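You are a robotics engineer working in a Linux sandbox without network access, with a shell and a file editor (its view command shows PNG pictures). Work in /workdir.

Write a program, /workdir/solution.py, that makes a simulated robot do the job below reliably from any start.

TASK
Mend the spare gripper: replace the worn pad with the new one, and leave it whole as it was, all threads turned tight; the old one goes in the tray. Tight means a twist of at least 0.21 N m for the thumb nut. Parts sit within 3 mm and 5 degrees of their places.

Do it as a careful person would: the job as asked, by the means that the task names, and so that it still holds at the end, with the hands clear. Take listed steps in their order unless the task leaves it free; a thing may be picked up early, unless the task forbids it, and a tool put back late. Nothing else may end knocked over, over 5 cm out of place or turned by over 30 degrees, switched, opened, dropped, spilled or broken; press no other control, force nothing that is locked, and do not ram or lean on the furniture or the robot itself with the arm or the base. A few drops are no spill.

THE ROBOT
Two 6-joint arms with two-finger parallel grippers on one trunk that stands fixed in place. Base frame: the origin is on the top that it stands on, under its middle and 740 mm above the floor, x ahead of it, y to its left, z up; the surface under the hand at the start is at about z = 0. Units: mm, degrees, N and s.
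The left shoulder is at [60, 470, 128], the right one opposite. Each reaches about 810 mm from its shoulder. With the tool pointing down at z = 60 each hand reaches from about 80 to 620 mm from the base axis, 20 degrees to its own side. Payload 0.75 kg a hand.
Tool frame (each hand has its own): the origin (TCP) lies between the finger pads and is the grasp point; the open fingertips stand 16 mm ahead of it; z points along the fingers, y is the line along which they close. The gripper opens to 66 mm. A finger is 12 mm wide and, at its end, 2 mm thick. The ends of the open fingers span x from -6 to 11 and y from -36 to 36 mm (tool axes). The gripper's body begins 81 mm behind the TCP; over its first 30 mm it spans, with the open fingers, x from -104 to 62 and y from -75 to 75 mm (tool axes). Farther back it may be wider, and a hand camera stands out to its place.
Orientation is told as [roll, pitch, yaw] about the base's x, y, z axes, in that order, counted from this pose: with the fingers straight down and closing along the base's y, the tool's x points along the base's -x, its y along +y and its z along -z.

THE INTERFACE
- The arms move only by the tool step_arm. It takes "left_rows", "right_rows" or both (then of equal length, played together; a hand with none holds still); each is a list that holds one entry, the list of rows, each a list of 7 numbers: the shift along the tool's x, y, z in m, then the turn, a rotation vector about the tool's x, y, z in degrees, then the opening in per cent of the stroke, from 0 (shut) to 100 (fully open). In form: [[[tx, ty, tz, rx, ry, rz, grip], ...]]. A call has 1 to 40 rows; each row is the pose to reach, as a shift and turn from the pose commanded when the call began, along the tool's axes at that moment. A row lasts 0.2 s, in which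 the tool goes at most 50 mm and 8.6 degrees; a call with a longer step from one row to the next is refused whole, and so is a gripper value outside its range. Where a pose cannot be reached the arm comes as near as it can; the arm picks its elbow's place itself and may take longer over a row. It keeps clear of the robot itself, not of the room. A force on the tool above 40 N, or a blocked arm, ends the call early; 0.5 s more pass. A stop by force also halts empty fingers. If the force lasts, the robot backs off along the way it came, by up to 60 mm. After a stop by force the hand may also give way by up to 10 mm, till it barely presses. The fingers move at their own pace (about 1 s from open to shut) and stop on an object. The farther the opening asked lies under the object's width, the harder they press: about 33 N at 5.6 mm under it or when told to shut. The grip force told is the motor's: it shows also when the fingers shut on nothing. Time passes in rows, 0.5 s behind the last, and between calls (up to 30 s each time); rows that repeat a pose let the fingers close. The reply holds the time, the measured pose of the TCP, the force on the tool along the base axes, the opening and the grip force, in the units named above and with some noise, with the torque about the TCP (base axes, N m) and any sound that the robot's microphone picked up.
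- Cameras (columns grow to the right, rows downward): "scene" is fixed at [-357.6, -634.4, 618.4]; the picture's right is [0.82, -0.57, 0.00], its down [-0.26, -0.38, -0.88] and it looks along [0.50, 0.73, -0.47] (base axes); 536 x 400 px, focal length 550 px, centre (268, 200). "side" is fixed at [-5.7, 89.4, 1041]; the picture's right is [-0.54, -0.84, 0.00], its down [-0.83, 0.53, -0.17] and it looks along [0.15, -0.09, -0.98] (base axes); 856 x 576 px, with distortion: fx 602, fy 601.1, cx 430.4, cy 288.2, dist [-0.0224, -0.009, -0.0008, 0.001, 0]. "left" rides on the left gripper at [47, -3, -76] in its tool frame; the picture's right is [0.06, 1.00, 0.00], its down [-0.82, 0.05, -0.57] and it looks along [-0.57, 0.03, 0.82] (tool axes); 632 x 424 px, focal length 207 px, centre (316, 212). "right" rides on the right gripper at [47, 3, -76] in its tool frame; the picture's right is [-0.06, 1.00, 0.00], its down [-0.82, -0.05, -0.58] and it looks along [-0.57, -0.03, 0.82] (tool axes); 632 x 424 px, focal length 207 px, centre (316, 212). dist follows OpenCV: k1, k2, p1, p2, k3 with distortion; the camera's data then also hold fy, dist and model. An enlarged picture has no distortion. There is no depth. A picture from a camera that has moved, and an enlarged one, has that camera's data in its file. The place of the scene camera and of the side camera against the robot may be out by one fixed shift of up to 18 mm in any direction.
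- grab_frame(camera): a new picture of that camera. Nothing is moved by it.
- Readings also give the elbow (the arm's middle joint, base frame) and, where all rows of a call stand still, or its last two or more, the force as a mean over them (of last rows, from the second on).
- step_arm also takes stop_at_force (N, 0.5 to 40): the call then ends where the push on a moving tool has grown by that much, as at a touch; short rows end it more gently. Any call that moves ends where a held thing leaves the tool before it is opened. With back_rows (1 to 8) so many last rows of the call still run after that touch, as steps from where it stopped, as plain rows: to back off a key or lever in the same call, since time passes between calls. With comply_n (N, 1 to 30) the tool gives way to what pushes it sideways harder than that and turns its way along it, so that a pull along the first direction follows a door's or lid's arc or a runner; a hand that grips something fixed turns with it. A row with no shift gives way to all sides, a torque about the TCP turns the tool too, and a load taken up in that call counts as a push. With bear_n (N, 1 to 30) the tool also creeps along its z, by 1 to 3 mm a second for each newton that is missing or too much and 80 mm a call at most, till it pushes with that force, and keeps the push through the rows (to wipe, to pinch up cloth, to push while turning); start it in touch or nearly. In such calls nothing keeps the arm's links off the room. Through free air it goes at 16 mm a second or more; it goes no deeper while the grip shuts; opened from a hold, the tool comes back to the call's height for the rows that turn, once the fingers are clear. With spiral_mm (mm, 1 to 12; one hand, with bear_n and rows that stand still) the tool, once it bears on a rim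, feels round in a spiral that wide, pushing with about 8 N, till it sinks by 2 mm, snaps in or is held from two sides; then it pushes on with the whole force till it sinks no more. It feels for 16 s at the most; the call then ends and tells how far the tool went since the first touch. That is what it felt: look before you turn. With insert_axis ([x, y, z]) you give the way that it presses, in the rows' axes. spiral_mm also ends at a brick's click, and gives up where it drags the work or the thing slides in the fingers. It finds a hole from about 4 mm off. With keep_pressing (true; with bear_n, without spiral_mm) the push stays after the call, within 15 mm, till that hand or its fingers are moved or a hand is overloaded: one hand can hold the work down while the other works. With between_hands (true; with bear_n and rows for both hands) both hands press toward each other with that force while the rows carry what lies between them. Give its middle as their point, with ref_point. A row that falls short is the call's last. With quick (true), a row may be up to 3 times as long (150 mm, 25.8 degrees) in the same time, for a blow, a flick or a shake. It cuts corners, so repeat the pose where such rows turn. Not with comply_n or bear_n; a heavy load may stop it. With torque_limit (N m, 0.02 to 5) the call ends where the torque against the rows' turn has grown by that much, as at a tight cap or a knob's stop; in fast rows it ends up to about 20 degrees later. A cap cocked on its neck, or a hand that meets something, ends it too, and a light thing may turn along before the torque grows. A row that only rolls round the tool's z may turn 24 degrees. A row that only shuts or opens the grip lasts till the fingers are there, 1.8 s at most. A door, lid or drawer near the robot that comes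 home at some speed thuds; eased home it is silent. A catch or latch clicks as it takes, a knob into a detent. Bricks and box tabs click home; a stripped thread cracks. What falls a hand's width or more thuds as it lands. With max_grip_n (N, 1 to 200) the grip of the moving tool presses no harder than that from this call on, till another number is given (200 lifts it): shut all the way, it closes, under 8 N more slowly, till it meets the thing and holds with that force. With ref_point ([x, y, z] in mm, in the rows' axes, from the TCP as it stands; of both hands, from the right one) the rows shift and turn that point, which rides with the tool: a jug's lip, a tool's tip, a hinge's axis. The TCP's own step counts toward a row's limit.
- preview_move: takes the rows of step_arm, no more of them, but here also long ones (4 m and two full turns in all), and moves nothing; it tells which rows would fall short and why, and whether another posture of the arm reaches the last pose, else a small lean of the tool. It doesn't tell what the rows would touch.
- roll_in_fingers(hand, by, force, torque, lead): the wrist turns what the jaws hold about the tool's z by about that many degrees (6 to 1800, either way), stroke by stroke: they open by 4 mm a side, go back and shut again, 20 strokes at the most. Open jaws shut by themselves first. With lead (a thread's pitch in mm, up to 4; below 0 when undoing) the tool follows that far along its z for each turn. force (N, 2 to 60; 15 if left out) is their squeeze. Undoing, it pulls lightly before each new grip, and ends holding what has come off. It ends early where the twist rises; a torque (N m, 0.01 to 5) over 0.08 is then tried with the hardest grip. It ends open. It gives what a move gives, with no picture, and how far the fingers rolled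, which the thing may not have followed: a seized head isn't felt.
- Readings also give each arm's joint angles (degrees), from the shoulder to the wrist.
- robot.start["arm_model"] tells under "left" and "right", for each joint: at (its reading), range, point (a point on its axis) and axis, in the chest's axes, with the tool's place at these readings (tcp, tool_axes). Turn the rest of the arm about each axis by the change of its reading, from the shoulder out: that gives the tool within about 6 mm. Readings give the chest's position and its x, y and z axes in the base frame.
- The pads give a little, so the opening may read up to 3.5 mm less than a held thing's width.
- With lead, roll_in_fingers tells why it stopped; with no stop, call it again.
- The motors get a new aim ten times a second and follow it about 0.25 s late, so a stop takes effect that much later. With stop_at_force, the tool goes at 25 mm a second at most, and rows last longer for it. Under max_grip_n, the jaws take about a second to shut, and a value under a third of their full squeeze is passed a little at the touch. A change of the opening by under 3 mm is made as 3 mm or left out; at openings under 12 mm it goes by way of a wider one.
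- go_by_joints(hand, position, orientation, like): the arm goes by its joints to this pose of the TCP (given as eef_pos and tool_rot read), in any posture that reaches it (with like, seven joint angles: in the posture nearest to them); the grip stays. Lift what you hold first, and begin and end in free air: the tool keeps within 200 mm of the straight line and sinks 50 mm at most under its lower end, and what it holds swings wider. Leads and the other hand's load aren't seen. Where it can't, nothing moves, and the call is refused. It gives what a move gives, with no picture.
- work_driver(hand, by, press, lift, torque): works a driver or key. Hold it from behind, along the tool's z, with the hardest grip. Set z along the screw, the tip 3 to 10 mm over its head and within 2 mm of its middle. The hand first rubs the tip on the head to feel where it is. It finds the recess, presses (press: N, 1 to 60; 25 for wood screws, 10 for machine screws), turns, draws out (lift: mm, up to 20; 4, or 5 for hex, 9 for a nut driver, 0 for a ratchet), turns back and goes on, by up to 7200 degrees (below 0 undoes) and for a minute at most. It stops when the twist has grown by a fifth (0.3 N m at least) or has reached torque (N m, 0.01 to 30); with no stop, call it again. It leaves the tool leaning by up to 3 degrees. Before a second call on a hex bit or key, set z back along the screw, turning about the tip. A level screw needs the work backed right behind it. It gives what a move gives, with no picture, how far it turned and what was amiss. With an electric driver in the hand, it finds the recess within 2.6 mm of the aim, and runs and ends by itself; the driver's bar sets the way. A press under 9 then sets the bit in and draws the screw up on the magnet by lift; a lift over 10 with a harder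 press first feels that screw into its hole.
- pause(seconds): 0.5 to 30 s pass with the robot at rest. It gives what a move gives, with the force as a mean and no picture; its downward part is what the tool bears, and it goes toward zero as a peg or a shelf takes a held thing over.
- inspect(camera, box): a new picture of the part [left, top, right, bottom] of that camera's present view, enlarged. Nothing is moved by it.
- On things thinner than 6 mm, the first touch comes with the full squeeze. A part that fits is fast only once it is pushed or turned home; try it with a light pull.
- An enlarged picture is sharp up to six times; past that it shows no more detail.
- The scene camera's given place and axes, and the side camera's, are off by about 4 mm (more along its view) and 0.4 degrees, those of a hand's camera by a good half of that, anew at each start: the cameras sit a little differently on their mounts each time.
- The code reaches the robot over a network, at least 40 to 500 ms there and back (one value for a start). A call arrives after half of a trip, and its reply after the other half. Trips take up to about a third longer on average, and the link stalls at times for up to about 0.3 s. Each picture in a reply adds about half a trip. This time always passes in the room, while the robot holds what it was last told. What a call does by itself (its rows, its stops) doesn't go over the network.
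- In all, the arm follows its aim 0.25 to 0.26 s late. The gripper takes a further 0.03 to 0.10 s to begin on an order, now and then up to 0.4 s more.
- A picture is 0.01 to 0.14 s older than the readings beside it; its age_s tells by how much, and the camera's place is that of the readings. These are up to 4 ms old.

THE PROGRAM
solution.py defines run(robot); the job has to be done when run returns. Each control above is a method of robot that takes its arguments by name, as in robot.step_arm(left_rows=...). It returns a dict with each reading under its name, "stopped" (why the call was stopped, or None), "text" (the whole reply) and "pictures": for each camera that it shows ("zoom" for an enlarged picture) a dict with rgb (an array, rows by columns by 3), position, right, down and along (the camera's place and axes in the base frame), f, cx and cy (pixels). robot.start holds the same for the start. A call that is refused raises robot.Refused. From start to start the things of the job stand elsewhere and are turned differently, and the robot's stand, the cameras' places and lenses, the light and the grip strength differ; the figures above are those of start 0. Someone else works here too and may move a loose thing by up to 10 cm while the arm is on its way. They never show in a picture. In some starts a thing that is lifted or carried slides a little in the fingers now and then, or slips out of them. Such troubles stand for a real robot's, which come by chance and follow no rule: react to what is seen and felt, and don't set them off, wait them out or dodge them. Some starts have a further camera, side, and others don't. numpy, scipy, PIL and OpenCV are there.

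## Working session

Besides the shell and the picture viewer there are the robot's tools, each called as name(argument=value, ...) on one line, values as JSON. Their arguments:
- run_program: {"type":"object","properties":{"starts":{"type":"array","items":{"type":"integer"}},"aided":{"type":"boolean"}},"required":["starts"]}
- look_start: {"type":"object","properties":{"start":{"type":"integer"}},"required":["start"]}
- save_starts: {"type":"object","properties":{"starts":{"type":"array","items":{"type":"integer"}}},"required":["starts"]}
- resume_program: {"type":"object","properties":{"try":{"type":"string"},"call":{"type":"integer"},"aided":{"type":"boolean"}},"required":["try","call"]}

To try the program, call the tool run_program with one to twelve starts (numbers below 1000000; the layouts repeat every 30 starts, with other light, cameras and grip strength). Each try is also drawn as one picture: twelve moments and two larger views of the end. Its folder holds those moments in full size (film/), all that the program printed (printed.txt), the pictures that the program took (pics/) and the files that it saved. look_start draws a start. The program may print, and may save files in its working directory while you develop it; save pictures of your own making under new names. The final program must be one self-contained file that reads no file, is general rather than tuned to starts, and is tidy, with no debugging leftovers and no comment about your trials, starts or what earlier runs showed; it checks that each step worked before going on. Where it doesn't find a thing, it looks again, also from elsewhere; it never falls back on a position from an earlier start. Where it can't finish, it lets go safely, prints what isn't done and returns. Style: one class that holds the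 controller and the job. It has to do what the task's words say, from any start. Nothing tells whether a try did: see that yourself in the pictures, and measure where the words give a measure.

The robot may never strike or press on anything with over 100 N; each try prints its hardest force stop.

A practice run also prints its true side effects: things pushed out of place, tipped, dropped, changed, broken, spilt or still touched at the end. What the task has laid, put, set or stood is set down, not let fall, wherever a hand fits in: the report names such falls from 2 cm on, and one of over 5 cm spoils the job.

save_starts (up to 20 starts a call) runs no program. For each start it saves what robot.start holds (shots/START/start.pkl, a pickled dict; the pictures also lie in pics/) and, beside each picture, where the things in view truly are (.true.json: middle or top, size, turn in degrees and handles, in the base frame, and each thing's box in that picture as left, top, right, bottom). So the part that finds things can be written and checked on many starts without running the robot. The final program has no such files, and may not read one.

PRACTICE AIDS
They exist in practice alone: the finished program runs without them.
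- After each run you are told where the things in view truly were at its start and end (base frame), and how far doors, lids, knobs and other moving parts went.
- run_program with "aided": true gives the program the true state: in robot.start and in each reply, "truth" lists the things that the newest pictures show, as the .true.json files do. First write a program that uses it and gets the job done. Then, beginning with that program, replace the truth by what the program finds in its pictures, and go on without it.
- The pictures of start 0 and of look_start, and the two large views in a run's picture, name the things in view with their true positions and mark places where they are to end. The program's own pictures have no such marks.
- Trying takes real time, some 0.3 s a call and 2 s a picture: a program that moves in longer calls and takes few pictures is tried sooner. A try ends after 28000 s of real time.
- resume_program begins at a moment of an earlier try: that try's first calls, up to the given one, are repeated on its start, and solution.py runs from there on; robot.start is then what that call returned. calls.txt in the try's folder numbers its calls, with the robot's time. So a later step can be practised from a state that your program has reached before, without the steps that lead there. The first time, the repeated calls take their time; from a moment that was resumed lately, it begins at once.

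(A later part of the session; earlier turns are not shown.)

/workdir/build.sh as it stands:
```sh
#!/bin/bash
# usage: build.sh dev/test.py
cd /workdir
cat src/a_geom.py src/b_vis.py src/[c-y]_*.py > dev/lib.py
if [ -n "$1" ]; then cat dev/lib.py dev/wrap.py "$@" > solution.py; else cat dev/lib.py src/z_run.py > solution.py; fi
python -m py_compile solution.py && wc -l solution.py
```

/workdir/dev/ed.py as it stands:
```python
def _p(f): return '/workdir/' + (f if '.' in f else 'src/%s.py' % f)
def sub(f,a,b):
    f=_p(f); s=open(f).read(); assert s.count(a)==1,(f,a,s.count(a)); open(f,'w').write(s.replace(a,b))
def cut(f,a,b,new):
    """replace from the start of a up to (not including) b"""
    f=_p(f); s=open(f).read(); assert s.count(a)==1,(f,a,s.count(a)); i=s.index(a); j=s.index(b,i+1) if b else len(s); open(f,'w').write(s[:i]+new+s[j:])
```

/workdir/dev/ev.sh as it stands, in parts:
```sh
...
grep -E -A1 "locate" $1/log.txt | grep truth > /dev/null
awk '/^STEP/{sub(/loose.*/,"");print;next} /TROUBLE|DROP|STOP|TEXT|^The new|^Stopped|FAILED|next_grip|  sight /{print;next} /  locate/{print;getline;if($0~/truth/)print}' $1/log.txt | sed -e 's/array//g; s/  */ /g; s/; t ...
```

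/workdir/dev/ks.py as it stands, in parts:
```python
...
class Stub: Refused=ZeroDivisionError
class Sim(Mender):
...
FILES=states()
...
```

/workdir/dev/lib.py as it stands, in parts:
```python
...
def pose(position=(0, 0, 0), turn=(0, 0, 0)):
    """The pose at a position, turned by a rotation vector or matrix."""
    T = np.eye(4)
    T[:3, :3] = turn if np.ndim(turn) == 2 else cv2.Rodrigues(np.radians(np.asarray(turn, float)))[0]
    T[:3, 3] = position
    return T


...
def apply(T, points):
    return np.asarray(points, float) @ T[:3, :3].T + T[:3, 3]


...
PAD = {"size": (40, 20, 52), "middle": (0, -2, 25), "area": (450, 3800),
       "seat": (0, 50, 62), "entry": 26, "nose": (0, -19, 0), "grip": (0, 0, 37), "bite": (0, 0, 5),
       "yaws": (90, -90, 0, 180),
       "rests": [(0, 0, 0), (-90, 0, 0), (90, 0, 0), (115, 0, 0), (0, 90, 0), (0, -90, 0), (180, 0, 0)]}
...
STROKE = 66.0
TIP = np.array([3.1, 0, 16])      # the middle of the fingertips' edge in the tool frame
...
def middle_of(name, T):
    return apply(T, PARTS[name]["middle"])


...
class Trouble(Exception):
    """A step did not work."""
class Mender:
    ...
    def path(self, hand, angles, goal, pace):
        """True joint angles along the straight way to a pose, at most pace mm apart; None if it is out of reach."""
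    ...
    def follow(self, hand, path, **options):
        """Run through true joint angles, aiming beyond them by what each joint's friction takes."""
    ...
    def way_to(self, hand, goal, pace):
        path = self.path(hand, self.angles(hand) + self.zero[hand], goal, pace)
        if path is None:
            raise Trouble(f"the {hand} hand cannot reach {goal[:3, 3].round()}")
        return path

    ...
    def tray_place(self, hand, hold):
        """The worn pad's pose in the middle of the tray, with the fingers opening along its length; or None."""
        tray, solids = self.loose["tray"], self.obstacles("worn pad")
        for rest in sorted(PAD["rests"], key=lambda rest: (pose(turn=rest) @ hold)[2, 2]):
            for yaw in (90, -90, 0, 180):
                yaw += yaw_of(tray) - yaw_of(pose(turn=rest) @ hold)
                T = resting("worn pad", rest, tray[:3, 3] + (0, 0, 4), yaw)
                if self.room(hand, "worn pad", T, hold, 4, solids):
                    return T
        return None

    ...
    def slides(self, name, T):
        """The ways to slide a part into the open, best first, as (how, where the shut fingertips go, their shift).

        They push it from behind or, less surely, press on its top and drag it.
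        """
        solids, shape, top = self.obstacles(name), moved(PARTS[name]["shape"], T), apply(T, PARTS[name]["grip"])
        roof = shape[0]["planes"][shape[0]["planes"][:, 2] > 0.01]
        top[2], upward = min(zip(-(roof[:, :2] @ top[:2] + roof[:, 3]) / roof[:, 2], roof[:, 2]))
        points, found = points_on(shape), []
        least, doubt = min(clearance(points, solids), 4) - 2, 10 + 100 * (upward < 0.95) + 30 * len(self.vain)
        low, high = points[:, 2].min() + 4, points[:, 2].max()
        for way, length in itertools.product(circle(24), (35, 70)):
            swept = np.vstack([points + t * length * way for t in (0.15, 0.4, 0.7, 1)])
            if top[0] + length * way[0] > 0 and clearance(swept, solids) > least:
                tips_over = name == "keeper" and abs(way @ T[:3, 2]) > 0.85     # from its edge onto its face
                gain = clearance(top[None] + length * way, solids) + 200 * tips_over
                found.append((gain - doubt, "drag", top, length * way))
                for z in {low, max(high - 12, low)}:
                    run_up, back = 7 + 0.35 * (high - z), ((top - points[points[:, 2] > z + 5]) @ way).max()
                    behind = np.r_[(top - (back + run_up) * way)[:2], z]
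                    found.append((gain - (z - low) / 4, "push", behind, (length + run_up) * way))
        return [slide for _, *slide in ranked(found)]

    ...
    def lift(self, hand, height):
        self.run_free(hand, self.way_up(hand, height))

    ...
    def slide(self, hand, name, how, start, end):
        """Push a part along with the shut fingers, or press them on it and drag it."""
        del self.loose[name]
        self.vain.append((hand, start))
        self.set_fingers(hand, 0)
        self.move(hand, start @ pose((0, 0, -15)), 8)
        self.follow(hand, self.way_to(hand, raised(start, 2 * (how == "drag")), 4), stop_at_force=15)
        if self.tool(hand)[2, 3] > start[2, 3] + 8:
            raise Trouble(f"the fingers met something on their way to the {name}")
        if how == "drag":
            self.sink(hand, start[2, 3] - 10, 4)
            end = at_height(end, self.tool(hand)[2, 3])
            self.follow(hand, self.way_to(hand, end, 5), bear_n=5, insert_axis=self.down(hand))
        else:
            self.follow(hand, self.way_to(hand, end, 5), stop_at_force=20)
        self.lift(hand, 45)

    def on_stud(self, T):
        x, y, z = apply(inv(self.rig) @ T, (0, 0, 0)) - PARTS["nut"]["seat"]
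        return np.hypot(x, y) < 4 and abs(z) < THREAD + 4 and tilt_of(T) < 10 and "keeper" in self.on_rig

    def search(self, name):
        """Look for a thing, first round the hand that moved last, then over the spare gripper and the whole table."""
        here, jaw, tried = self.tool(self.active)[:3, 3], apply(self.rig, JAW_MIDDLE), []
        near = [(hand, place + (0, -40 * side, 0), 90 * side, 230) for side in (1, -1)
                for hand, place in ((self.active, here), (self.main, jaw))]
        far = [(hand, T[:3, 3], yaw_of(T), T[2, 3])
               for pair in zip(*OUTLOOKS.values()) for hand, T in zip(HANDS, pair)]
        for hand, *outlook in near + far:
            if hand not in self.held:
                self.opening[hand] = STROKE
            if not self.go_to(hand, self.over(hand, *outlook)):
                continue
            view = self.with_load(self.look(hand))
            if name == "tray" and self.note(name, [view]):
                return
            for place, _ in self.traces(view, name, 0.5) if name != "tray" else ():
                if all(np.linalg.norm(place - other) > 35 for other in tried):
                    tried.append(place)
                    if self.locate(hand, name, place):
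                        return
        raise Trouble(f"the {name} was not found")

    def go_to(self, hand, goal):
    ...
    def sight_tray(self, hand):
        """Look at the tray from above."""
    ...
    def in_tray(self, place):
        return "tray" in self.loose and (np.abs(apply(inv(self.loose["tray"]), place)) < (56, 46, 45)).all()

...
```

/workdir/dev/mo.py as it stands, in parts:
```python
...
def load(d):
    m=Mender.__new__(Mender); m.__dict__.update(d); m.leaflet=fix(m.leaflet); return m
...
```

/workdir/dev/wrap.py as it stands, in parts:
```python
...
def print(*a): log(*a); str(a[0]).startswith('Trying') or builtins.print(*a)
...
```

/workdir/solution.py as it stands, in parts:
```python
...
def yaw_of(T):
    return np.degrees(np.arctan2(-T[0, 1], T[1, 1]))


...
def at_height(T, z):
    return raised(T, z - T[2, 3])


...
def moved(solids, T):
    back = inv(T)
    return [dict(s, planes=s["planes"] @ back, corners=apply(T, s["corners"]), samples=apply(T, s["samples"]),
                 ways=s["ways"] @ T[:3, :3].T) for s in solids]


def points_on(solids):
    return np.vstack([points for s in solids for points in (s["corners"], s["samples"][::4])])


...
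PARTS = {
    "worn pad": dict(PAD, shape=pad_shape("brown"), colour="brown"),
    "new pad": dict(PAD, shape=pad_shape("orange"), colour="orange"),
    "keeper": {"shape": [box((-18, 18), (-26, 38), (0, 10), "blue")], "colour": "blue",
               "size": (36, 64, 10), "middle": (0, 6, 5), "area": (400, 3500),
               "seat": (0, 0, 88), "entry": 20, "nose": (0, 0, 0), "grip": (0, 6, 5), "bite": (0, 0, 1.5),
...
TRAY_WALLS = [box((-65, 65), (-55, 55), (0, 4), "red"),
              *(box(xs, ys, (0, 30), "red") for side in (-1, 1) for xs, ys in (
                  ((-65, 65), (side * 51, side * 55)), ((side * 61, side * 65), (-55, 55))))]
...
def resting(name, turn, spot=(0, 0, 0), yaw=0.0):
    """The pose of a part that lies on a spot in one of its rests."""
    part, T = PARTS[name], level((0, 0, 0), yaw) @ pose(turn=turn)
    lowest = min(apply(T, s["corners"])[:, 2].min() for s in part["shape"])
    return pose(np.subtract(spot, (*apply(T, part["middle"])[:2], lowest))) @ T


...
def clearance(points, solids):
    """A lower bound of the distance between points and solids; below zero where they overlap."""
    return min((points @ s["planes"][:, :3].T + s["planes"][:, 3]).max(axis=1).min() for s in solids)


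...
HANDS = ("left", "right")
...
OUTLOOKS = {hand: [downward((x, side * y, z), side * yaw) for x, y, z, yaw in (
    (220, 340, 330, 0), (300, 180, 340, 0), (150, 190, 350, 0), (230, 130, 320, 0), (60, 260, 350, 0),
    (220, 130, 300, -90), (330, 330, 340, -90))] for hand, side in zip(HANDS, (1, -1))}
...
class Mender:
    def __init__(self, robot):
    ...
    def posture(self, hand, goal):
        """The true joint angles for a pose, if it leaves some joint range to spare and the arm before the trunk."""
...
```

View /workdir/runs/063_start276/film.png

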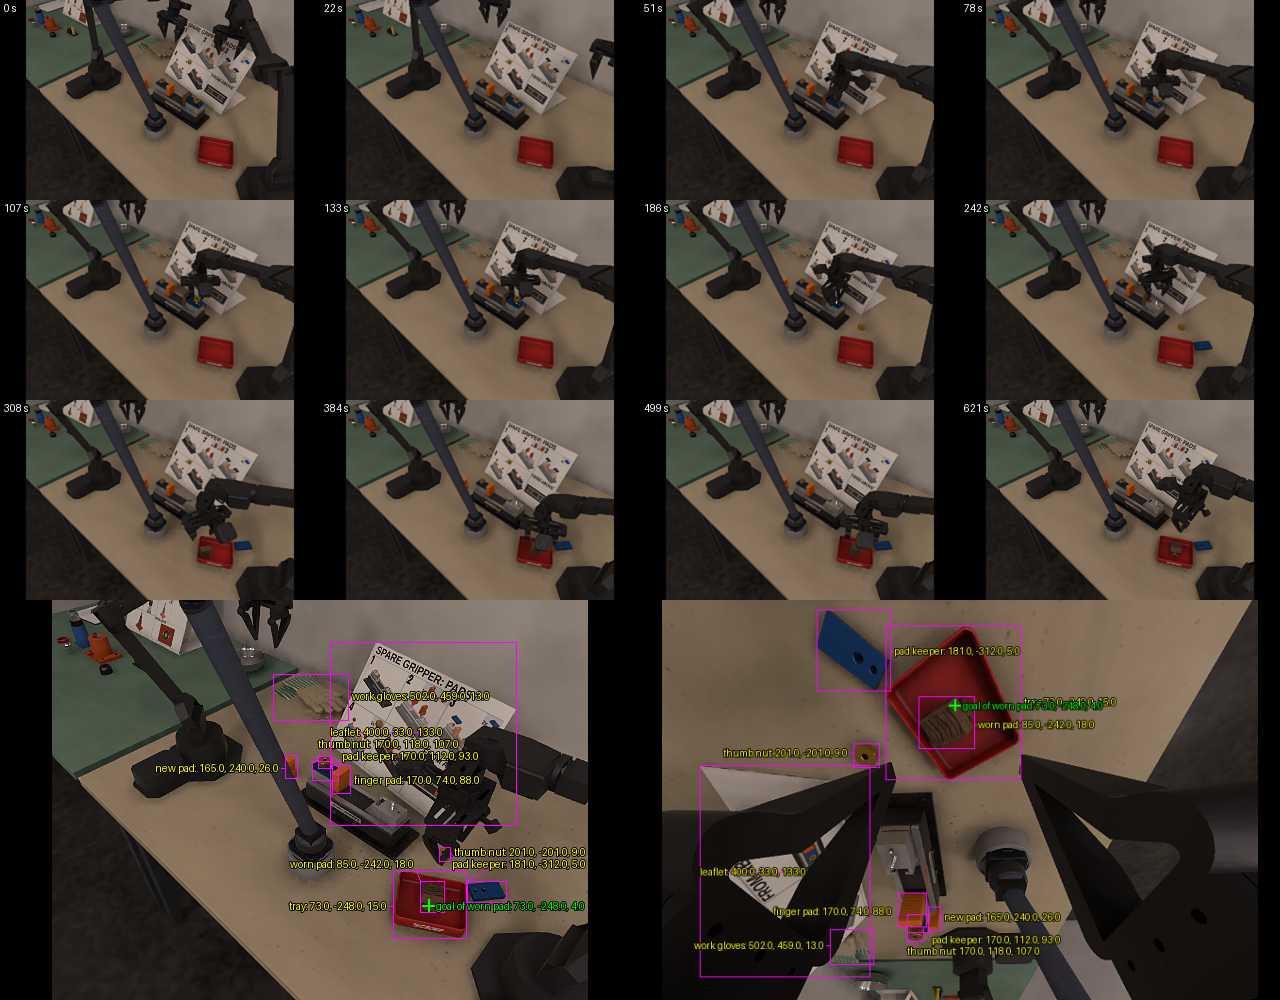

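```bash
cd /workdir/dev && PYTHONPATH=. python - <<'EOF'
from ed import *
sub('e_plan', '''        for rest in sorted(PAD["rests"], key=lambda rest: (pose(turn=rest) @ hold)[2, 2]):
''', '''        steady = [rest for rest in PAD["rests"] if rest != (90, 0, 0)]      # on its tenon alone it may tip over
        for rest in sorted(steady, key=lambda rest: (pose(turn=rest) @ hold)[2, 2]):
''')
sub('e_plan', '''                found.append((gain - doubt, "drag", top, length * way))
''', '''                if not ("pad" in name and self.in_tray(middle_of(name, T))):    # its rubber would take the tray along
                    found.append((gain - doubt, "drag", top, length * way))
''')
sub('f_job', '''            self.follow(hand, self.way_to(hand, end, 5), stop_at_force=20)
        self.lift(hand, 45)
''', '''            self.follow(hand, self.way_to(hand, end, 5), stop_at_force=20)
        self.lift(hand, 45)
        if self.in_tray(apply(start, TIP)):
            self.opening[hand] = STROKE
            self.sight_tray(hand)
''')
sub('f_job', '''        raise Trouble(f"the {name} was not found")
''', '''        self.loose.pop("tray", None)    # if that has moved, a part in it cannot be made out
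        raise Trouble(f"the {name} was not found")
''')
EOF
cd /workdir && ./build.sh dev/tray.py && cp dev/final_v5.py solution.py; awk 'length>120{print FILENAME": "FNR": "length}' dev/lib.py; cat dev/ks.py; ls runs/063_start278/cp_t* runs/063_start302/cp_t* runs/063_start281/cp_t*; nproc
```

```text
2044 solution.py
"""kinematic stress test of the planner: perfect sensing, random part poses"""
import os
os.environ['OMP_NUM_THREADS']='1'; os.environ['OPENBLAS_NUM_THREADS']='1'
import sys, pickle, glob, time, io, contextlib, re, importlib.util
import numpy as np, cv2
cv2.setNumThreads(1)
spec=importlib.util.spec_from_file_location('sol', os.environ.get('SOL','/workdir/solution.py')); S=importlib.util.module_from_spec(spec); spec.loader.exec_module(S)
globals().update({k:v for k,v in vars(S).items() if not k.startswith('__')})
np.set_printoptions(precision=0, suppress=True, linewidth=200)
class Stub: Refused=ZeroDivisionError
class Sim(Mender):
    def angles(self,h): return self.q[h]
    def call(self,control,**a): return {'text':'','stopped':None}
    def play(self,h,aims,**o):
        self.q[h]=self.aim[h]=np.array(list(aims)[-1]); self.active=h; return None
    def follow(self,h,path,**o):
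        self.play(h,[path[-1]-self.zero[h]]); return None,0*path[-1]
    def run_free(self,h,path): self.follow(h,path)
    def send(self,h,rows,aim,**o): self.play(h,[aim])
    def settle(self,h,goal,*a,**k): self.move(h,goal,5)
    def set_fingers(self,h,o,**k):
        self.opening[h]=o
        if h not in self.held: self.now[h+'_opening']=o
        return self.now[h+'_opening']
    def close_on(self,h,name,w): self.opening[h]=0; self.now[h+'_opening']=w
    def look(self,h): return None
    def with_load(self,v): return v
    def review(self,v): pass
    def sight(self,h,name):
        self.loose[name]=self.true[name]; return True
    def sight_held(self,h): self.sure=True; return True
    def visit_rig(self,h,place): self.travel(h,self.rig@place); return self.rig,None
    def check_seat(self,h,name): pass
    def check_tray(self,h): self.opening[h]=STROKE; self.sight_tray(h)
    def search(self,name):
        if name in self.true: self.loose[name]=self.true[name]
    def sink(self,h,floor,force): pass
    def lower(self,h,goal,force): self.move(h,goal,4)
    def put_on(self,h):
        name=self.held[h][0]; goal=self.line_up(h); self.move(h,goal,4); self.release(h); self.on_rig.append(name); self.lift(h,40)
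    def start_nut(self,h):
        self.travel(h,self.rig@downward((0,0,150),90)); self.release(h); self.on_rig.append('nut'); self.torque=1
    def set_down(self,h,T):
        name=self.held[h][0]; z=4*(name=='worn pad' and self.in_tray(middle_of(name,T)))
        # the rest it comes to
        best=max(((pose(turn=r)[2,:3]@T[2,:3] if name!='nut' else np.cos(np.radians(tilt_of(pose(turn=r))-tilt_of(T))),r) for r in PARTS[name]['rests']),key=lambda e:e[0])[1]
        Rs=[resting(name,best,middle_of(name,T)*(1,1,0)+(0,0,z),y) for y in range(0,360,2)]
        self.true[name]=min(Rs,key=lambda R:np.linalg.norm(gap(R,T)[3:]) if name!='nut' else -R[:3,2]@T[:3,2])
        self.log.append(f'set {name} {middle_of(name,T)}')
        super().set_down(h,T)
    def slide(self,h,name,how,start,end):
        self.true[name]=end@inv(start)@self.true[name]; self.log.append(f'{how} {name}')
        del self.loose[name]; self.vain.append((h,start)); self.set_fingers(h,0)
        self.move(h,start,8); self.move(h,end,5); self.lift(h,45)
    def next_move(self,name):
        r=super().next_move(name); return r
    def carry(self,h,name,T):
        super().carry(h,name,T); self.log.append(f'grip {name} {h} tilt {180-tilt_of(self.tool(h)):.0f}')
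def states():
    seen={}
    for f in sorted(glob.glob('/workdir/runs/0[345]*/cp_s02_*.pkl')):
        seen[int(re.search(r'start(\d+)',f).group(1))%30]=f
    return [seen[k] for k in sorted(seen)]
FILES=states()
def make(seed):
    rng=np.random.default_rng(seed); d=pickle.load(open(FILES[seed%len(FILES)],'rb'))
    if d['free'] is None or 'tray' not in d['loose']: return None
    r=Stub(); r.start=dict(d['now'],pictures=d['lens'])
    m=Sim.__new__(Sim); m.zero={h:np.zeros(6) for h in HANDS}; m.q={h:np.zeros(6) for h in HANDS}; Mender.__init__(m,r)
    for k in ('rig','main','free','leaflet','zero','mount'): setattr(m,k,d[k])
    m.q={h:m.posture(h,OUTLOOKS[h][0])-m.zero[h] for h in HANDS}; m.aim=dict(m.q); m.log=[]
    m.loose={'tray':d['loose']['tray']}
    name=['worn pad','new pad','keeper','nut'][rng.integers(4)]
    m.on_rig={'worn pad':[],'new pad':[],'keeper':['new pad'],'nut':['new pad','keeper']}[name]
    if name!='worn pad': m.loose['worn pad']=resting('worn pad',(0,0,0),m.loose['tray'][:3,3]*(1,1,0)+(0,0,4),yaw_of(m.loose['tray']))
    for other in ('nut','keeper','new pad'):
        if other not in m.on_rig and other!=name:
            if other=='new pad' and 'new pad' in d['loose']: m.loose[other]=d['loose'][other]; continue
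            hold=grasp(other); T=m.placing(m.main,other,hold,np.eye(3),np.eye(3))
            if T is None: return None
            m.loose[other]=T
    # near where it lay or was carried
    for _ in range(500):
        base={'new pad':d['loose'].get('new pad',m.rig)[:3,3],'worn pad':apply(m.rig,(0,-50,0))}.get(name,apply(m.rig,(-110,-90,0)))
        if rng.random()<0.3: base=apply(m.rig,(0,0,0))
        p=base*(1,1,0)+circle(360)[rng.integers(360)]*rng.uniform(0,130)
        rests=PARTS[name]['rests']; rest=rests[0] if rng.random()<0.5 else rests[rng.integers(len(rests))]
        T=resting(name,rest,p,rng.uniform(0,360))
        if p[0]>-20 and clearance(points_on(moved(PARTS[name]['shape'],T)),m.obstacles())>0.5 and not m.in_tray(p): break
    else: return None
    m.loose[name]=T; m.true=dict(m.loose); m.name=name; m.case=f'{name} at {p} rest {rest} rig {m.rig[:2,3]}'
    return m
def one(seed):
    m=make(seed)
    if m is None: return seed,None,'',[],0
    t=time.process_time(); out=io.StringIO(); ok=True; step=m.step
    def until(): return (m.binned() and not m.held if m.name=='worn pad' else m.name in m.on_rig) or step()
    m.step=until
    try:
        with contextlib.redirect_stdout(out): m.work()
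    except Trouble as e: ok=False; m.log.append('FAIL '+str(e))
    except Exception as e:
        import traceback; ok=False; m.log.append('CRASH '+traceback.format_exc())
    tr=out.getvalue().replace('Trying again: ','').splitlines()
    return seed,ok,m.case,m.log+sorted({f'{tr.count(x)}x {x}' for x in tr}),time.process_time()-t
if __name__=='__main__':
    from multiprocessing import Pool
    seeds=range(*map(int,sys.argv[1].split('-'))) if '-' in sys.argv[1] else map(int,sys.argv[1].split(','))
    n=bad=tro=0; res=[]
    with Pool(int(os.environ.get('NP',os.cpu_count()))) as P:
        for seed,ok,case,log,t in P.imap_unordered(one,seeds):
            if ok is None: continue
            n+=1; bad+=not ok; tr=any(re.match(r'\d+x ',x) for x in log); tro+=tr
            print('OK  ' if ok and not tr else 'TRO ' if ok else 'BAD ',seed,case,'%.0fs'%t,'|','; '.join(log)[:700],flush=True)
    print('TOTAL',n,'bad',bad,'troubled',tro)
runs/063_start278/cp_t08_144.pkl
runs/063_start278/cp_t13_203.pkl
runs/063_start278/cp_t18_260.pkl
runs/063_start278/cp_t21_346.pkl
runs/063_start278/cp_t22_404.pkl
runs/063_start278/cp_t23_462.pkl
runs/063_start278/cp_t24_520.pkl
runs/063_start278/cp_t25_580.pkl
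runs/063_start278/cp_t26_640.pkl
runs/063_start278/cp_t27_700.pkl
runs/063_start278/cp_t28_764.pkl
runs/063_start281/cp_t07_136.pkl
runs/063_start281/cp_t12_198.pkl
runs/063_start281/cp_t23_311.pkl
runs/063_start302/cp_t05_114.pkl
runs/063_start302/cp_t08_146.pkl
runs/063_start302/cp_t13_203.pkl
runs/063_start302/cp_t18_264.pkl
2
```

```bash
cd /workdir/dev && PYTHONPATH=. python - <<'EOF'
from ed import *
sub('f_job', '''        del self.loose[name]
        self.vain.append((hand, start))
''', '''        in_tray = self.in_tray(middle_of(name, self.loose.pop(name)))
        self.vain.append((hand, start))
''')
sub('f_job', '''        if self.in_tray(apply(start, TIP)):
''', '''        if in_tray:
''')
EOF
cd /workdir && ./build.sh && cp solution.py dev/cand.py && cp dev/final_v5.py solution.py
cat > dev/ks3.py <<'EOF'
"""planner test: the worn pad has fallen into the tray"""
import os
os.environ.setdefault('SOL','/workdir/dev/cand.py')
import ks
from ks import *
ks.Sim.sink=lambda self,*a: None
def make3(seed):
    rng=np.random.default_rng(seed); d=pickle.load(open(FILES[seed%len(FILES)],'rb'))
    if d['free'] is None or 'tray' not in d['loose']: return None
    r=Stub(); r.start=dict(d['now'],pictures=d['lens'])
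    m=Sim.__new__(Sim); m.zero={h:np.zeros(6) for h in HANDS}; m.q={h:np.zeros(6) for h in HANDS}; Mender.__init__(m,r)
    for k in ('rig','main','free','leaflet','zero','mount'): setattr(m,k,d[k])
    m.q={h:m.posture(h,OUTLOOKS[h][0])-m.zero[h] for h in HANDS}; m.aim=dict(m.q); m.log=[]
    tray=at_height(d['loose']['tray'],0); m.loose={'tray':tray}; m.on_rig=['new pad','keeper','nut']; m.torque=1
    for _ in range(500):
        rest=[(0,0,0),(0,0,0),(-90,0,0),(-90,0,0),(115,0,0),(0,90,0),(0,-90,0)][rng.integers(7)]
        p=np.r_[rng.uniform(-45,45),rng.uniform(-35,35),4]; T=resting('worn pad',rest,p,rng.uniform(0,360))
        if clearance(points_on(moved(PARTS['worn pad']['shape'],T)),TRAY_WALLS[1:])>0.3: break
    m.loose['worn pad']=tray@T; m.true=dict(m.loose); m.name='x'; m.case=f'at {p} rest {rest} yaw {yaw_of(T):.0f}'
    return m
ks.make=make3
if __name__=='__main__':
    from multiprocessing import Pool
    n=bad=0
    with Pool(2) as P:
        for seed,ok,case,log,t in P.imap_unordered(ks.one,range(*map(int,sys.argv[1].split('-')))):
            if ok is None: continue
            n+=1; bad+=not ok
            print('OK ' if ok else 'BAD',seed,case,'%.0fs'%t,'|','; '.join(log).replace(' worn pad','')[:200],flush=True)
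    print('TOTAL',n,'bad',bad)
EOF
cd dev && time timeout 400 python ks3.py 0-60 > ks3.txt; grep -c ^OK ks3.txt; grep -E "BAD|TOTAL|push|x " ks3.txt | cut -c1-220
```

```text
1879 solution.py
60
OK  2 at [-18.  22.   4.] rest (0, 90, 0) yaw 33 2s | push; grip right tilt 0; set [ 160. -179.   24.]
OK  8 at [33. -8.  4.] rest (-90, 0, 0) yaw 158 2s | push; grip right tilt 0; set [  69. -266.   16.]
OK  17 at [-31.   4.   4.] rest (0, 90, 0) yaw 133 2s | push; push; grip right tilt 15; set [ 170. -221.   24.]
OK  19 at [-17.  15.   4.] rest (-90, 0, 0) yaw -79 2s | push; grip right tilt 0; set [ 223. -244.   16.]
OK  25 at [ 38. -10.   4.] rest (0, 90, 0) yaw -77 7s | push; push; grip right tilt 15; set [ 190. -257.   24.]
OK  39 at [40. 12.  4.] rest (0, -90, 0) yaw -85 2s | push; grip right tilt 0; set [ 225. -312.   24.]
OK  40 at [17. 30.  4.] rest (0, 90, 0) yaw 171 3s | push; grip right tilt 0; set [ 126. -179.   24.]
OK  43 at [  8. -19.   4.] rest (115, 0, 0) yaw 91 2s | push; grip right tilt 5; set [ 235. -206.   23.]
TOTAL 60 bad 0
real	0m34.795s
user	1m7.828s
sys	0m0.367s
```

```bash
cd /workdir && echo "MAXCALLS = 430" >> dev/tray.py && ./build.sh dev/tray.py
```

```text
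2045 solution.py
```

run_program(starts=[276,278,281,283,290,293], aided=true)

```text
start 276: the program ran to its end; ended at 805 s after 349 calls; force stops 0; side effects: grip pad worn was dropped, not set down; picture: runs/064_start276/film.png
truly, at the start (base frame, mm): finger pad middle [170.0, 74.0, 88.0], turned 90.0 degrees; pad keeper middle [170.0, 112.0, 93.0], turned 90.0 degrees; new pad middle [165.0, 240.0, 26.0], turned -92.0 degrees; pad keeper middle [170.0, -72.0, 93.0], turned -90.0 degrees; thumb nut middle [170.0, 118.0, 107.0], turned -90.0 degrees; thumb nut middle [170.0, -78.0, 107.0], turned -90.0 degrees; worn pad middle [170.0, -34.0, 88.0], turned -90.0 degrees; scrap tray top [74.0, -249.0, 4.0], turned -60.0 degrees; leaflet middle [400.0, 33.0, 133.0], turned -100.0 degrees; tray middle [74.0, -249.0, 15.0], turned -60.0 degrees; work gloves middle [502.0, 459.0, 13.0], turned -102.0 degrees
truly, at the end (base frame, mm): finger pad middle [170.0, 74.0, 88.0], turned 90.0 degrees; pad keeper middle [170.0, 112.0, 93.0], turned 90.0 degrees; new pad middle [165.0, 240.0, 26.0], turned -92.0 degrees; pad keeper middle [181.0, -319.0, 5.0], turned 135.0 degrees; thumb nut middle [170.0, 118.0, 107.0], turned -90.0 degrees; thumb nut middle [202.0, -201.0, 9.0], turned -164.0 degrees; worn pad middle [85.0, -200.0, 24.0], turned -91.0 degrees; scrap tray top [85.0, -195.0, 4.0], turned -91.0 degrees; tray middle [85.0, -195.0, 15.0], turned -91.0 degrees; leaflet middle [400.0, 33.0, 133.0], turned -100.0 degrees; work gloves middle [502.0, 459.0, 13.0], turned -102.0 degrees
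cycles done 3

start 278: the program ran to its end; ended at 564 s after 294 calls; force stops 0; side effects: grip pad worn was dropped, not set down; picture: runs/064_start278/film.png
truly, at the start (base frame, mm): finger pad middle [170.0, 74.0, 88.0], turned 90.0 degrees; pad keeper middle [170.0, 112.0, 93.0], turned 90.0 degrees; new pad middle [16.0, 321.0, 26.0], turned 97.0 degrees; pad keeper middle [170.0, -72.0, 93.0], turned -90.0 degrees; thumb nut middle [170.0, 118.0, 107.0], turned -90.0 degrees; thumb nut middle [170.0, -78.0, 107.0], turned -90.0 degrees; worn pad middle [170.0, -34.0, 88.0], turned -90.0 degrees; scrap tray top [56.0, -265.0, 4.0], turned -102.0 degrees; leaflet middle [451.0, -54.0, 133.0], turned -93.0 degrees; work gloves middle [502.0, 459.0, 13.0], turned -102.0 degrees; tray middle [56.0, -265.0, 15.0], turned -102.0 degrees
truly, at the end (base frame, mm): finger pad middle [170.0, 74.0, 88.0], turned 90.0 degrees; pad keeper middle [170.0, 112.0, 93.0], turned 90.0 degrees; new pad middle [16.0, 321.0, 26.0], turned 97.0 degrees; pad keeper middle [196.0, -294.0, 5.0], turned -90.0 degrees; thumb nut middle [170.0, 118.0, 107.0], turned -90.0 degrees; thumb nut middle [195.0, -214.0, 9.0], turned -77.0 degrees; worn pad middle [56.0, -268.0, 30.0], turned 165.0 degrees; scrap tray top [54.0, -266.0, 4.0], turned -103.0 degrees; tray middle [54.0, -266.0, 15.0], turned -103.0 degrees
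cycles done 3

start 281: the program ran to its end; ended at 873 s after 427 calls; force stops 0; side effects: none; picture: runs/064_start281/film.png
truly, at the start (base frame, mm): finger pad middle [320.0, 74.0, 88.0], turned 90.0 degrees; pad keeper middle [320.0, 112.0, 93.0], turned 90.0 degrees; new pad middle [116.0, 183.0, 26.0], turned -141.0 degrees; pad keeper middle [320.0, -72.0, 93.0], turned -90.0 degrees; thumb nut middle [320.0, 118.0, 107.0], turned -90.0 degrees; thumb nut middle [320.0, -78.0, 107.0], turned -90.0 degrees; worn pad middle [320.0, -34.0, 88.0], turned -90.0 degrees; scrap tray top [320.0, -236.0, 4.0], turned -90.0 degrees; tray middle [320.0, -236.0, 15.0], turned -90.0 degrees; leaflet middle [594.0, -39.0, 133.0], turned -79.0 degrees
truly, at the end (base frame, mm): finger pad middle [320.0, 74.0, 88.0], turned 90.0 degrees; pad keeper middle [320.0, 112.0, 93.0], turned 90.0 degrees; new pad middle [116.0, 183.0, 26.0], turned -141.0 degrees; pad keeper middle [172.0, -223.0, 5.0], turned -90.0 degrees; thumb nut middle [320.0, 118.0, 107.0], turned -90.0 degrees; thumb nut middle [211.0, -162.0, 9.0], turned 119.0 degrees; worn pad middle [363.0, -247.0, 21.0], turned -180.0 degrees; scrap tray top [363.0, -247.0, 4.0], turned -91.0 degrees; tray middle [363.0, -247.0, 15.0], turned -91.0 degrees; leaflet middle [594.0, -39.0, 133.0], turned -79.0 degrees
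cycles done 3

start 283: the program ran to its end; ended at 654 s after 271 calls; force stops 0; side effects: grip pad worn was dropped, not set down; picture: runs/064_start283/film.png
truly, at the start (base frame, mm): finger pad middle [270.0, 124.0, 88.0], turned 90.0 degrees; pad keeper middle [270.0, 162.0, 93.0], turned 90.0 degrees; new pad middle [108.0, 55.0, 26.0], turned -121.0 degrees; pad keeper middle [270.0, -22.0, 93.0], turned -90.0 degrees; thumb nut middle [270.0, 168.0, 107.0], turned -90.0 degrees; thumb nut middle [270.0, -28.0, 107.0], turned -90.0 degrees; worn pad middle [270.0, 16.0, 88.0], turned -90.0 degrees; scrap tray top [236.0, -203.0, 4.0], turned -60.0 degrees; leaflet middle [511.0, -21.0, 133.0], turned -93.0 degrees; tray middle [236.0, -203.0, 15.0], turned -60.0 degrees
truly, at the end (base frame, mm): finger pad middle [270.0, 124.0, 88.0], turned 90.0 degrees; pad keeper middle [270.0, 162.0, 93.0], turned 90.0 degrees; new pad middle [108.0, 55.0, 26.0], turned -121.0 degrees; pad keeper middle [141.0, -40.0, 5.0], turned -90.0 degrees; thumb nut middle [270.0, 168.0, 107.0], turned -90.0 degrees; thumb nut middle [143.0, -117.0, 9.0], turned -121.0 degrees; worn pad middle [240.0, -199.0, 30.0], turned 29.0 degrees; scrap tray top [235.0, -204.0, 4.0], turned -61.0 degrees; tray middle [235.0, -204.0, 15.0], turned -61.0 degrees; leaflet middle [511.0, -21.0, 133.0], turned -93.0 degrees
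cycles done 3

start 290: the program ran to its end; ended at 860 s after 431 calls; force stops 0; side effects: grip pad worn is still touched; grip pad worn was dropped, not set down; picture: runs/064_start290/film.png
truly, at the start (base frame, mm): finger pad middle [270.0, 124.0, 88.0], turned 90.0 degrees; pad keeper middle [270.0, 162.0, 93.0], turned 90.0 degrees; new pad middle [184.0, 48.0, 26.0], turned -61.0 degrees; pad keeper middle [270.0, -22.0, 93.0], turned -90.0 degrees; thumb nut middle [270.0, 168.0, 107.0], turned -90.0 degrees; thumb nut middle [270.0, -28.0, 107.0], turned -90.0 degrees; worn pad middle [270.0, 16.0, 88.0], turned -90.0 degrees; scrap tray top [335.0, -215.0, 4.0], turned -81.0 degrees; tray middle [335.0, -215.0, 15.0], turned -81.0 degrees; leaflet middle [565.0, 114.0, 133.0], turned -78.0 degrees
truly, at the end (base frame, mm): finger pad middle [270.0, 124.0, 88.0], turned 90.0 degrees; pad keeper middle [270.0, 162.0, 93.0], turned 90.0 degrees; new pad middle [184.0, 48.0, 26.0], turned -61.0 degrees; pad keeper middle [98.0, -159.0, 5.0], turned -179.0 degrees; thumb nut middle [270.0, 168.0, 107.0], turned -90.0 degrees; thumb nut middle [161.0, -117.0, 9.0], turned -76.0 degrees; worn pad middle [332.0, -226.0, 165.0], turned -90.0 degrees; scrap tray top [335.0, -213.0, 4.0], turned -81.0 degrees; tray middle [335.0, -213.0, 15.0], turned -81.0 degrees; leaflet middle [565.0, 114.0, 133.0], turned -78.0 degrees
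Stopped: too long

start 293: the program ran to its end; ended at 500 s after 287 calls; force stops 0; side effects: grip pad worn was dropped, not set down; picture: runs/064_start293/film.png
truly, at the start (base frame, mm): finger pad middle [220.0, 74.0, 88.0], turned 90.0 degrees; pad keeper middle [220.0, 112.0, 93.0], turned 90.0 degrees; new pad middle [254.0, 256.0, 26.0], turned 156.0 degrees; pad keeper middle [220.0, -72.0, 93.0], turned -90.0 degrees; thumb nut middle [220.0, 118.0, 107.0], turned -90.0 degrees; thumb nut middle [220.0, -78.0, 107.0], turned -90.0 degrees; worn pad middle [220.0, -34.0, 88.0], turned -90.0 degrees; scrap tray top [256.0, -242.0, 4.0], turned -112.0 degrees; leaflet middle [493.0, -7.0, 133.0], turned -105.0 degrees; tray middle [256.0, -242.0, 15.0], turned -112.0 degrees
truly, at the end (base frame, mm): finger pad middle [220.0, 74.0, 88.0], turned 90.0 degrees; pad keeper middle [220.0, 112.0, 93.0], turned 90.0 degrees; new pad middle [254.0, 256.0, 26.0], turned 156.0 degrees; pad keeper middle [102.0, -243.0, 5.0], turned 180.0 degrees; thumb nut middle [220.0, 118.0, 107.0], turned -90.0 degrees; thumb nut middle [104.0, -162.0, 9.0], turned 104.0 degrees; worn pad middle [252.0, -247.0, 24.0], turned -112.0 degrees; scrap tray top [254.0, -243.0, 4.0], turned -112.0 degrees; tray middle [254.0, -243.0, 15.0], turned -112.0 degrees; leaflet middle [493.0, -7.0, 133.0], turned -105.0 degrees
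cycles done 3
```

```bash
cd /workdir && cp dev/final_v5.py solution.py && for d in 063_start302 063_start276 063_start281 063_start285 063_start298 064_start276 064_start278 064_start281 064_start283 064_start290 064_start293; do echo "=== $d"; awk '/DROP|TROUBLE.*worn/{f=1} f' runs/$d/log.txt | awk '/^DROP/{print "drop z=" $NF; next} /TROUBLE/&&!/let fall/{print; next} /  locate/{getline; print "lay " $0; next} /  lower/{print; next} /PUSH|DRAG/{print $5; next}' | sed -e 's/  */ /g; s/mine-true.*//; s/truth worn pad//; s/\.0//g; s/TROUBLE [0-9]* the//; s/lower \([0-9]*\) \[ *[^ ]* [^ ]* \([^ ]*\) .*F .*, \(.*\)\].*/SET \2 F\3/' | tr '\n' ';' | cut -c1-700; echo; done
```

```text
=== 063_start302
drop z=1421];lay  [185, -147, 28] 2 71 ; SET -0.93 F4.9;drop z=105.58];lay  [149, -196, 18] -173 115 ; SET 03 F8.5;drop z=139.51];lay  [155, -200, 18] 173 115 ; SET 09 F4.5;

=== 063_start276
drop z=127.38];lay  [40, -219, 30] 52 0 ; SET 0.75 F5.7;drop z=];lay  [87, -263, 30] 26 0 ; SET -4.22 F9;drop z=161.91];lay  [105, -223, 29] 29 68 ; SET 1.25 F4.2;

=== 063_start281
drop z=129.34];lay  [291, -254, 33] 0 54 ; SET 0.83 F4.8;drop z=131.65];lay  [292, -244, 21] 104 90 ; SET -4.55 F7.1;PUSH;lay  [390, -251, 21] -132 90 ;lay  [390, -251, 21] -132 90 ; SET -1.65 F4.5;drop z=129.85];lay  [369, -223, 21] 96 90 ; SET 0.28 F3.6;

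=== 063_start285
drop z=156.28];lay  [155, -202, 30] -13 0 ; SET 0.82 F10.7;drop z=154.32];lay  [156, -208, 30] -62 0 ; SET 0.61 F3.7;drop z=162.76];lay  [119, -206, 30] -80 0 ; SET 0.63 F5.4;

=== 063_start298
drop z=109.47];lay  [270, -354, 30] 61 0 ; SET 0.28 F7.8;drop z=115.54];lay  [228, -345, 30] 17 0 ; SET 0.4 F6.4; worn pad has slipped out of the fingers;lay  [234, -370, 30] -99 0 ; SET -4.66 F10;

=== 064_start276
drop z=124.98];lay  [47, -216, 30] 45 0 ; SET 0.76 F6; worn pad has slipped out of the fingers;lay  [28, -239, 24] -131 90 ;PUSH;lay  [19, -161, 24] -153 90 ;PUSH;lay  [42, -236, 24] -143 90 ;PUSH;lay  [54, -161, 24] -170 90 ; SET -4.77 F10.6;drop z=159.41];lay  [83, -213, 24] -112 90 ; SET 0.84 F6.3;

=== 064_start278
drop z=166.64];lay  [32, -289, 30] -17 0 ; SET 0.69 F5.3;drop z=151.45];lay  [76, -284, 30] -17 0 ; SET 0.94 F4.2;drop z=176.86];lay  [26, -267, 33] -13 55 ; SET 1.3 F7.7;

=== 064_start281
drop z=1261];lay  [291, -267, 33] 0 53 ; worn pad has slipped out of the fingers;lay  [287, -264, 30] -14 0 ; SET -0.26 F4.1;drop z=];lay  [295, -261, 21] -112 90 ; SET -4.18 F6.1;PUSH;lay  [389, -253, 21] -102 90 ;lay  [389, -253, 21] -102 90 ; SET -0.69 F4.9;drop z=120.46];lay  [345, -235, 21] -148 90 ; worn pad was not found;lay  [345, -235, 21] -148 90 ; SET -4.35 F9.3;

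=== 064_start283
drop z=155.77];lay  [228, -240, 30] 71 0 ; SET -2.5 F3.9;drop z=159.22];lay  [228, -235, 31] 29 60 ; SET -1.71 F4.4;drop z=183.83];lay  [222, -199, 30] 23 0 ; SET -2.63 F4.6;

=== 064_start290
drop z=159.71];lay  [330, -174, 36] 10 47 ; SET -5.35 F10.2;drop z=145.41];lay  [320, -231, 21] -67 90 ; SET -0.22 F5; SET -0.14 F3.6; worn pad has slipped out of the fingers;lay  [228, -190, 26] -156 0 ; worn pad was not found;lay  [228, -190, 26] -156 0 ; worn pad was not found;lay  [228, -190, 26] -156 0 ;

=== 064_start293
drop z=1254];lay  [216, -257, 33] -22 51 ; SET 0.65 F4.4;drop z=171.53];lay  [253, -246, 30] -12 0 ; SET 0.34 F3.8;drop z=148.47];lay  [244, -272, 24] -12 90 ; SET 0.77 F7.1;
```

```bash
cd /workdir && ./build.sh && cat > dev/slips.py <<'EOF'
import glob, pickle, re, os, numpy as np
for f in sorted(glob.glob('/workdir/runs/0[2-6]*/log.txt')):
    d=os.path.dirname(f)
    if not os.path.exists(d+'/rec.pkl'): continue
    S=re.findall(r'TROUBLE (\d+) the (.*) has slipped out', open(f).read())
    if not S: continue
    rec=pickle.load(open(d+'/rec.pkl','rb'))
    for k,n in S:
        k=int(k)
        if k>len(rec): continue
        c,a,r=rec[k-1]; h='left' if 'left_rows' in a else 'right'
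        prev=[x[2] for x in rec[:k-1] if h+'_eef_pos' in x[2]]
        if not prev: continue
        print(n, os.path.basename(d), 'z', round(prev[-1][h+'_eef_pos'][2]), '->', round(r[h+'_eef_pos'][2]), 'thud' if 'thud' in r['text'] else '')
EOF
python dev/slips.py | sort > dev/slips.txt; cut -d' ' -f1 dev/slips.txt | uniq -c; grep -c thud dev/slips.txt; grep worn dev/slips.txt; grep -v worn dev/slips.txt | awk '{print $1, $(NF-3), $(NF-2), $(NF-1), $NF}' | shuf -n 25 --random-source=dev/lib.py | sort | tr '\n' ';'
```

```text
1879 solution.py
     15 keeper
     14 new
     23 nut
      5 worn
17
worn pad 025_start29 z 155 -> 191 thud
worn pad 063_start298 z 100 -> 185 thud
worn pad 064_start276 z 96 -> 190 thud
worn pad 064_start281 z 46 -> 87 
worn pad 064_start290 z 62 -> 95 
keeper 146 -> 133 thud;keeper z 108 -> 146;keeper z 23 -> 63;keeper z 83 -> 31;keeper z 86 -> 46;new 88 -> 190 thud;new 90 -> 136 thud;new z 20 -> 58;new z 46 -> 80;new z 65 -> 80;new z 82 -> 124;new z 84 -> 136;new z 86 -> 178;new z 87 -> 134;new z 88 -> 185;nut 140 -> 166 thud;nut 160 -> 133 thud;nut 162 -> 143 thud;nut z 132 -> 162;nut z 133 -> 161;nut z 160 -> 148;nut z 20 -> 44;nut z 21 -> 51;nut z 22 -> 48;nut z 27 -> 65;
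```

run_program(starts=[302])

```text
start 302: the program ran to its end; ended at 543 s after 337 calls; force stops 0; side effects: none; picture: runs/065_start302/film.png
truly, at the start (base frame, mm): finger pad middle [270.0, 124.0, 88.0], turned 90.0 degrees; pad keeper middle [270.0, 162.0, 93.0], turned 90.0 degrees; new pad middle [135.0, 52.0, 26.0], turned -46.0 degrees; pad keeper middle [270.0, -22.0, 93.0], turned -90.0 degrees; thumb nut middle [270.0, 168.0, 107.0], turned -90.0 degrees; thumb nut middle [270.0, -28.0, 107.0], turned -90.0 degrees; worn pad middle [270.0, 16.0, 88.0], turned -90.0 degrees; scrap tray top [151.0, -179.0, 4.0], turned -89.0 degrees; leaflet middle [469.0, -28.0, 133.0], turned -91.0 degrees; tray middle [151.0, -179.0, 15.0], turned -89.0 degrees
truly, at the end (base frame, mm): finger pad middle [270.0, 124.0, 88.0], turned 90.0 degrees; pad keeper middle [270.0, 162.0, 93.0], turned 90.0 degrees; new pad middle [270.0, 16.0, 88.0], turned -90.0 degrees; pad keeper middle [270.0, -22.0, 93.0], turned -90.0 degrees; thumb nut middle [270.0, 168.0, 107.0], turned -90.0 degrees; thumb nut middle [270.0, -28.0, 107.0], turned 125.0 degrees; worn pad middle [153.0, -176.0, 30.0], turned 1.0 degrees; scrap tray top [151.0, -179.0, 4.0], turned -89.0 degrees; tray middle [151.0, -179.0, 15.0], turned -89.0 degrees
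The new pad is in, the nut is tight (0.35 N m) and the worn pad is in the tray.
```

```bash
cd /workdir && cp dev/final_v5.py solution.py; awk '/DROP/{f++} f>=2' runs/064_start290/log.txt | grep -E "TROUBLE|DROP|STOP|TEXT|CYCLE|next_grip|  sight |locate|truth (worn|tray)|make_out|note|  lower|  held" | sed -e 's/array//g; s/  */ /g; s/; the commanded pose is now the measured one//' | cut -c1-170 | sed -n '1,60p'; ls runs/064_start290/mo_*
```

```text
DROP worn pad [ 344.28 -234.98 145.41]
TROUBLE 200 the worn pad has slipped (let fall)
 make_out 0.90
 locate worn pad [ 317.78 -236.67 29.24] (([ 318.98, -232.83, 15.99]), 'yaw 96.3 tilt 89.9') 8 [0.9, 0.9, 0.8, 0.8] cpu 10 fit 83
 truth worn pad [320.0, -231.0, 21.0] -67.0 90 mine-true [-2.01 -1.86 -0.5 ] yaw 73.3 tilt 89.9
 next_grip worn pad right GRIP 0s yaw 90 tilt 90 None
 sight right worn pad (([ 343.84, -232.39, 14.05]), 'yaw 86.4 tilt 89.8')
 truth worn pad [320.0, -231.0, 21.0] -67.0 90 mine-true [-2.13 -2.12 -0.37] yaw 63.4 tilt 89.8
 next_grip worn pad right GRIP 0s yaw 90 tilt 90 None
 held True worn pad [ 0.1 4.31 36.79] tool z in part [-0. 1. -0.04] open 38.9
 truth worn pad [321.0, -229.0, 62.0] 152.0 90 mine-true [-1.83 -3.51 -0.78] yaw -135.7 tilt 88.2
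 sight right tray (([ 332.38, -215.4 , 0.21]), 'yaw 98.1 tilt 0.0')
 truth tray [335.0, -213.0, 15.0] -81.0 0 mine-true [-2.62 -2.41 0.21] yaw 89.1 tilt 0.0
 held True worn pad [ 0.03 4.15 36.72] tool z in part [-0.01 1. -0.04] open 38.9
 truth worn pad [333.0, -212.0, 80.0] -162.0 92 mine-true [-2.43 -3.45 -0.24] yaw 150.8 tilt 89.7
 lower 4 [ 0.1 0.12 -0.22 0.29 -0.16 0.27] F [-2.2, -2.8, 5.0] None
 sight right tray (([ 332.28, -215.23, 0.53]), 'yaw 98.0 tilt 0.0')
 truth tray [335.0, -213.0, 15.0] -81.0 0 mine-true [-2.72 -2.23 0.53] yaw 89.0 tilt 0.0
CYCLE done 2 t 464.3 calls 247
 next_grip worn pad right GRIP 0s yaw 90 tilt 90 None
 sight right worn pad (([ 356.79, -212.37, 14.17]), 'yaw 86.7 tilt 90.0')
 truth worn pad [333.0, -213.0, 21.0] 8.0 90 mine-true [-2. -2.69 -0.32] yaw -11.3 tilt 90.0
 next_grip worn pad right GRIP 0s yaw 90 tilt 90 None
 held True worn pad [ 0.06 6.04 36.94] tool z in part [-0. 1. -0.05] open 38.9
 truth worn pad [334.0, -214.0, 61.0] -168.0 90 mine-true [-2.42 -2.7 -0.62] yaw -177.1 tilt 88.0
 sight right tray (([ 332.22, -215.07, 0.43]), 'yaw 98.1 tilt 0.0')
 truth tray [335.0, -213.0, 15.0] -81.0 0 mine-true [-2.78 -2.07 0.43] yaw 89.1 tilt 0.0
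 held True worn pad [-0.02 5.23 36.85] tool z in part [-0. 1. -0.08] open 38.9
 truth worn pad [203.0, -178.0, 82.0] 172.0 88 mine-true [-1.41 -2.52 -0.32] yaw 6.6 tilt 87.7
 lower 2 [ 0.81 0.76 -0.14 0.07 -0.21 0.42] F [-0.7, -2.4, 3.6] None
 next_grip worn pad right GRIP 0s yaw 90 tilt 90 None
 sight right worn pad (([ 173.71, -180.27, 10.11]), 'yaw -84.7 tilt 89.2')
 truth worn pad [202.0, -178.0, 17.0] -179.0 90 mine-true [-2.38 -2.22 -0.05] yaw 4.3 tilt 89.2
 next_grip worn pad right GRIP 0s yaw 90 tilt 90 None
 held True worn pad [ 0.02 5.68 36.24] tool z in part [0. 1. 0.01] open 38.9
 truth worn pad [202.0, -178.0, 57.0] 32.0 90 mine-true [-2.03 -2.2 -0.39] yaw 14.5 tilt 90.3
TROUBLE 280 the worn pad has slipped out of the fingers
 make_out 0.22
 locate worn pad [ 236.01 -190.24 25. ] None 24 [0.3, 0.3, 0.3, 0.23] cpu 25 fit 128
 truth worn pad [228.0, -190.0, 26.0] -156.0 0 mine-true [ 8.01 -6.74 25. ] yaw 66.0 tilt 0.0
TROUBLE 340 the worn pad was not found
 note tray [ 332.28 -213.65 0. ] yaw 105.0 tilt 0.0
 make_out 0.21
 locate worn pad [ 231.22 -189.78 25. ] None 24 [0.27, 0.26, 0.25, 0.24] cpu 25 fit 129
 truth worn pad [228.0, -190.0, 26.0] -156.0 0 mine-true [ 3.22 -6.28 25. ] yaw 66.0 tilt 0.0
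TROUBLE 400 the worn pad was not found
 note tray [ 332.49 -212.81 0. ] yaw 105.0 tilt 0.0
 make_out 0.81
 locate worn pad [ 230.97 -187.82 25. ] (([ 230.29, -190.31, 25.07]), 'yaw -66.3 tilt 0.3') 8 [0.81, 0.19, 0.19, 0.18] cpu 11 fit 130
 truth worn pad [228.0, -190.0, 26.0] -156.0 0 mine-true [-1.82 -2.11 0.09] yaw -0.3 tilt 0.3
 next_grip worn pad right GRIP 1s yaw 90 tilt 0 None
 sight right worn pad (([ 232.25, -189.61, 0.13]), 'yaw -66.4 tilt 0.3')
 truth worn pad [228.0, -190.0, 26.0] -156.0 0 mine-true [-1.59 -2.2 0.16] yaw -0.4 tilt 0.3
 next_grip worn pad right GRIP 1s yaw 90 tilt 0 None
 held True worn pad [ 0. -0.12 32.74] tool z in part [-0. -0. -1.] open 38.9
 truth worn pad [227.0, -192.0, 62.0] -156.0 1 mine-true [-2.12 -2.94 -0.54] yaw -0.6 tilt 1.6
runs/064_start290/mo_119.pkl
runs/064_start290/mo_155.pkl
runs/064_start290/mo_213.pkl
runs/064_start290/mo_293.pkl
runs/064_start290/mo_353.pkl
runs/064_start290/mo_413.pkl
```

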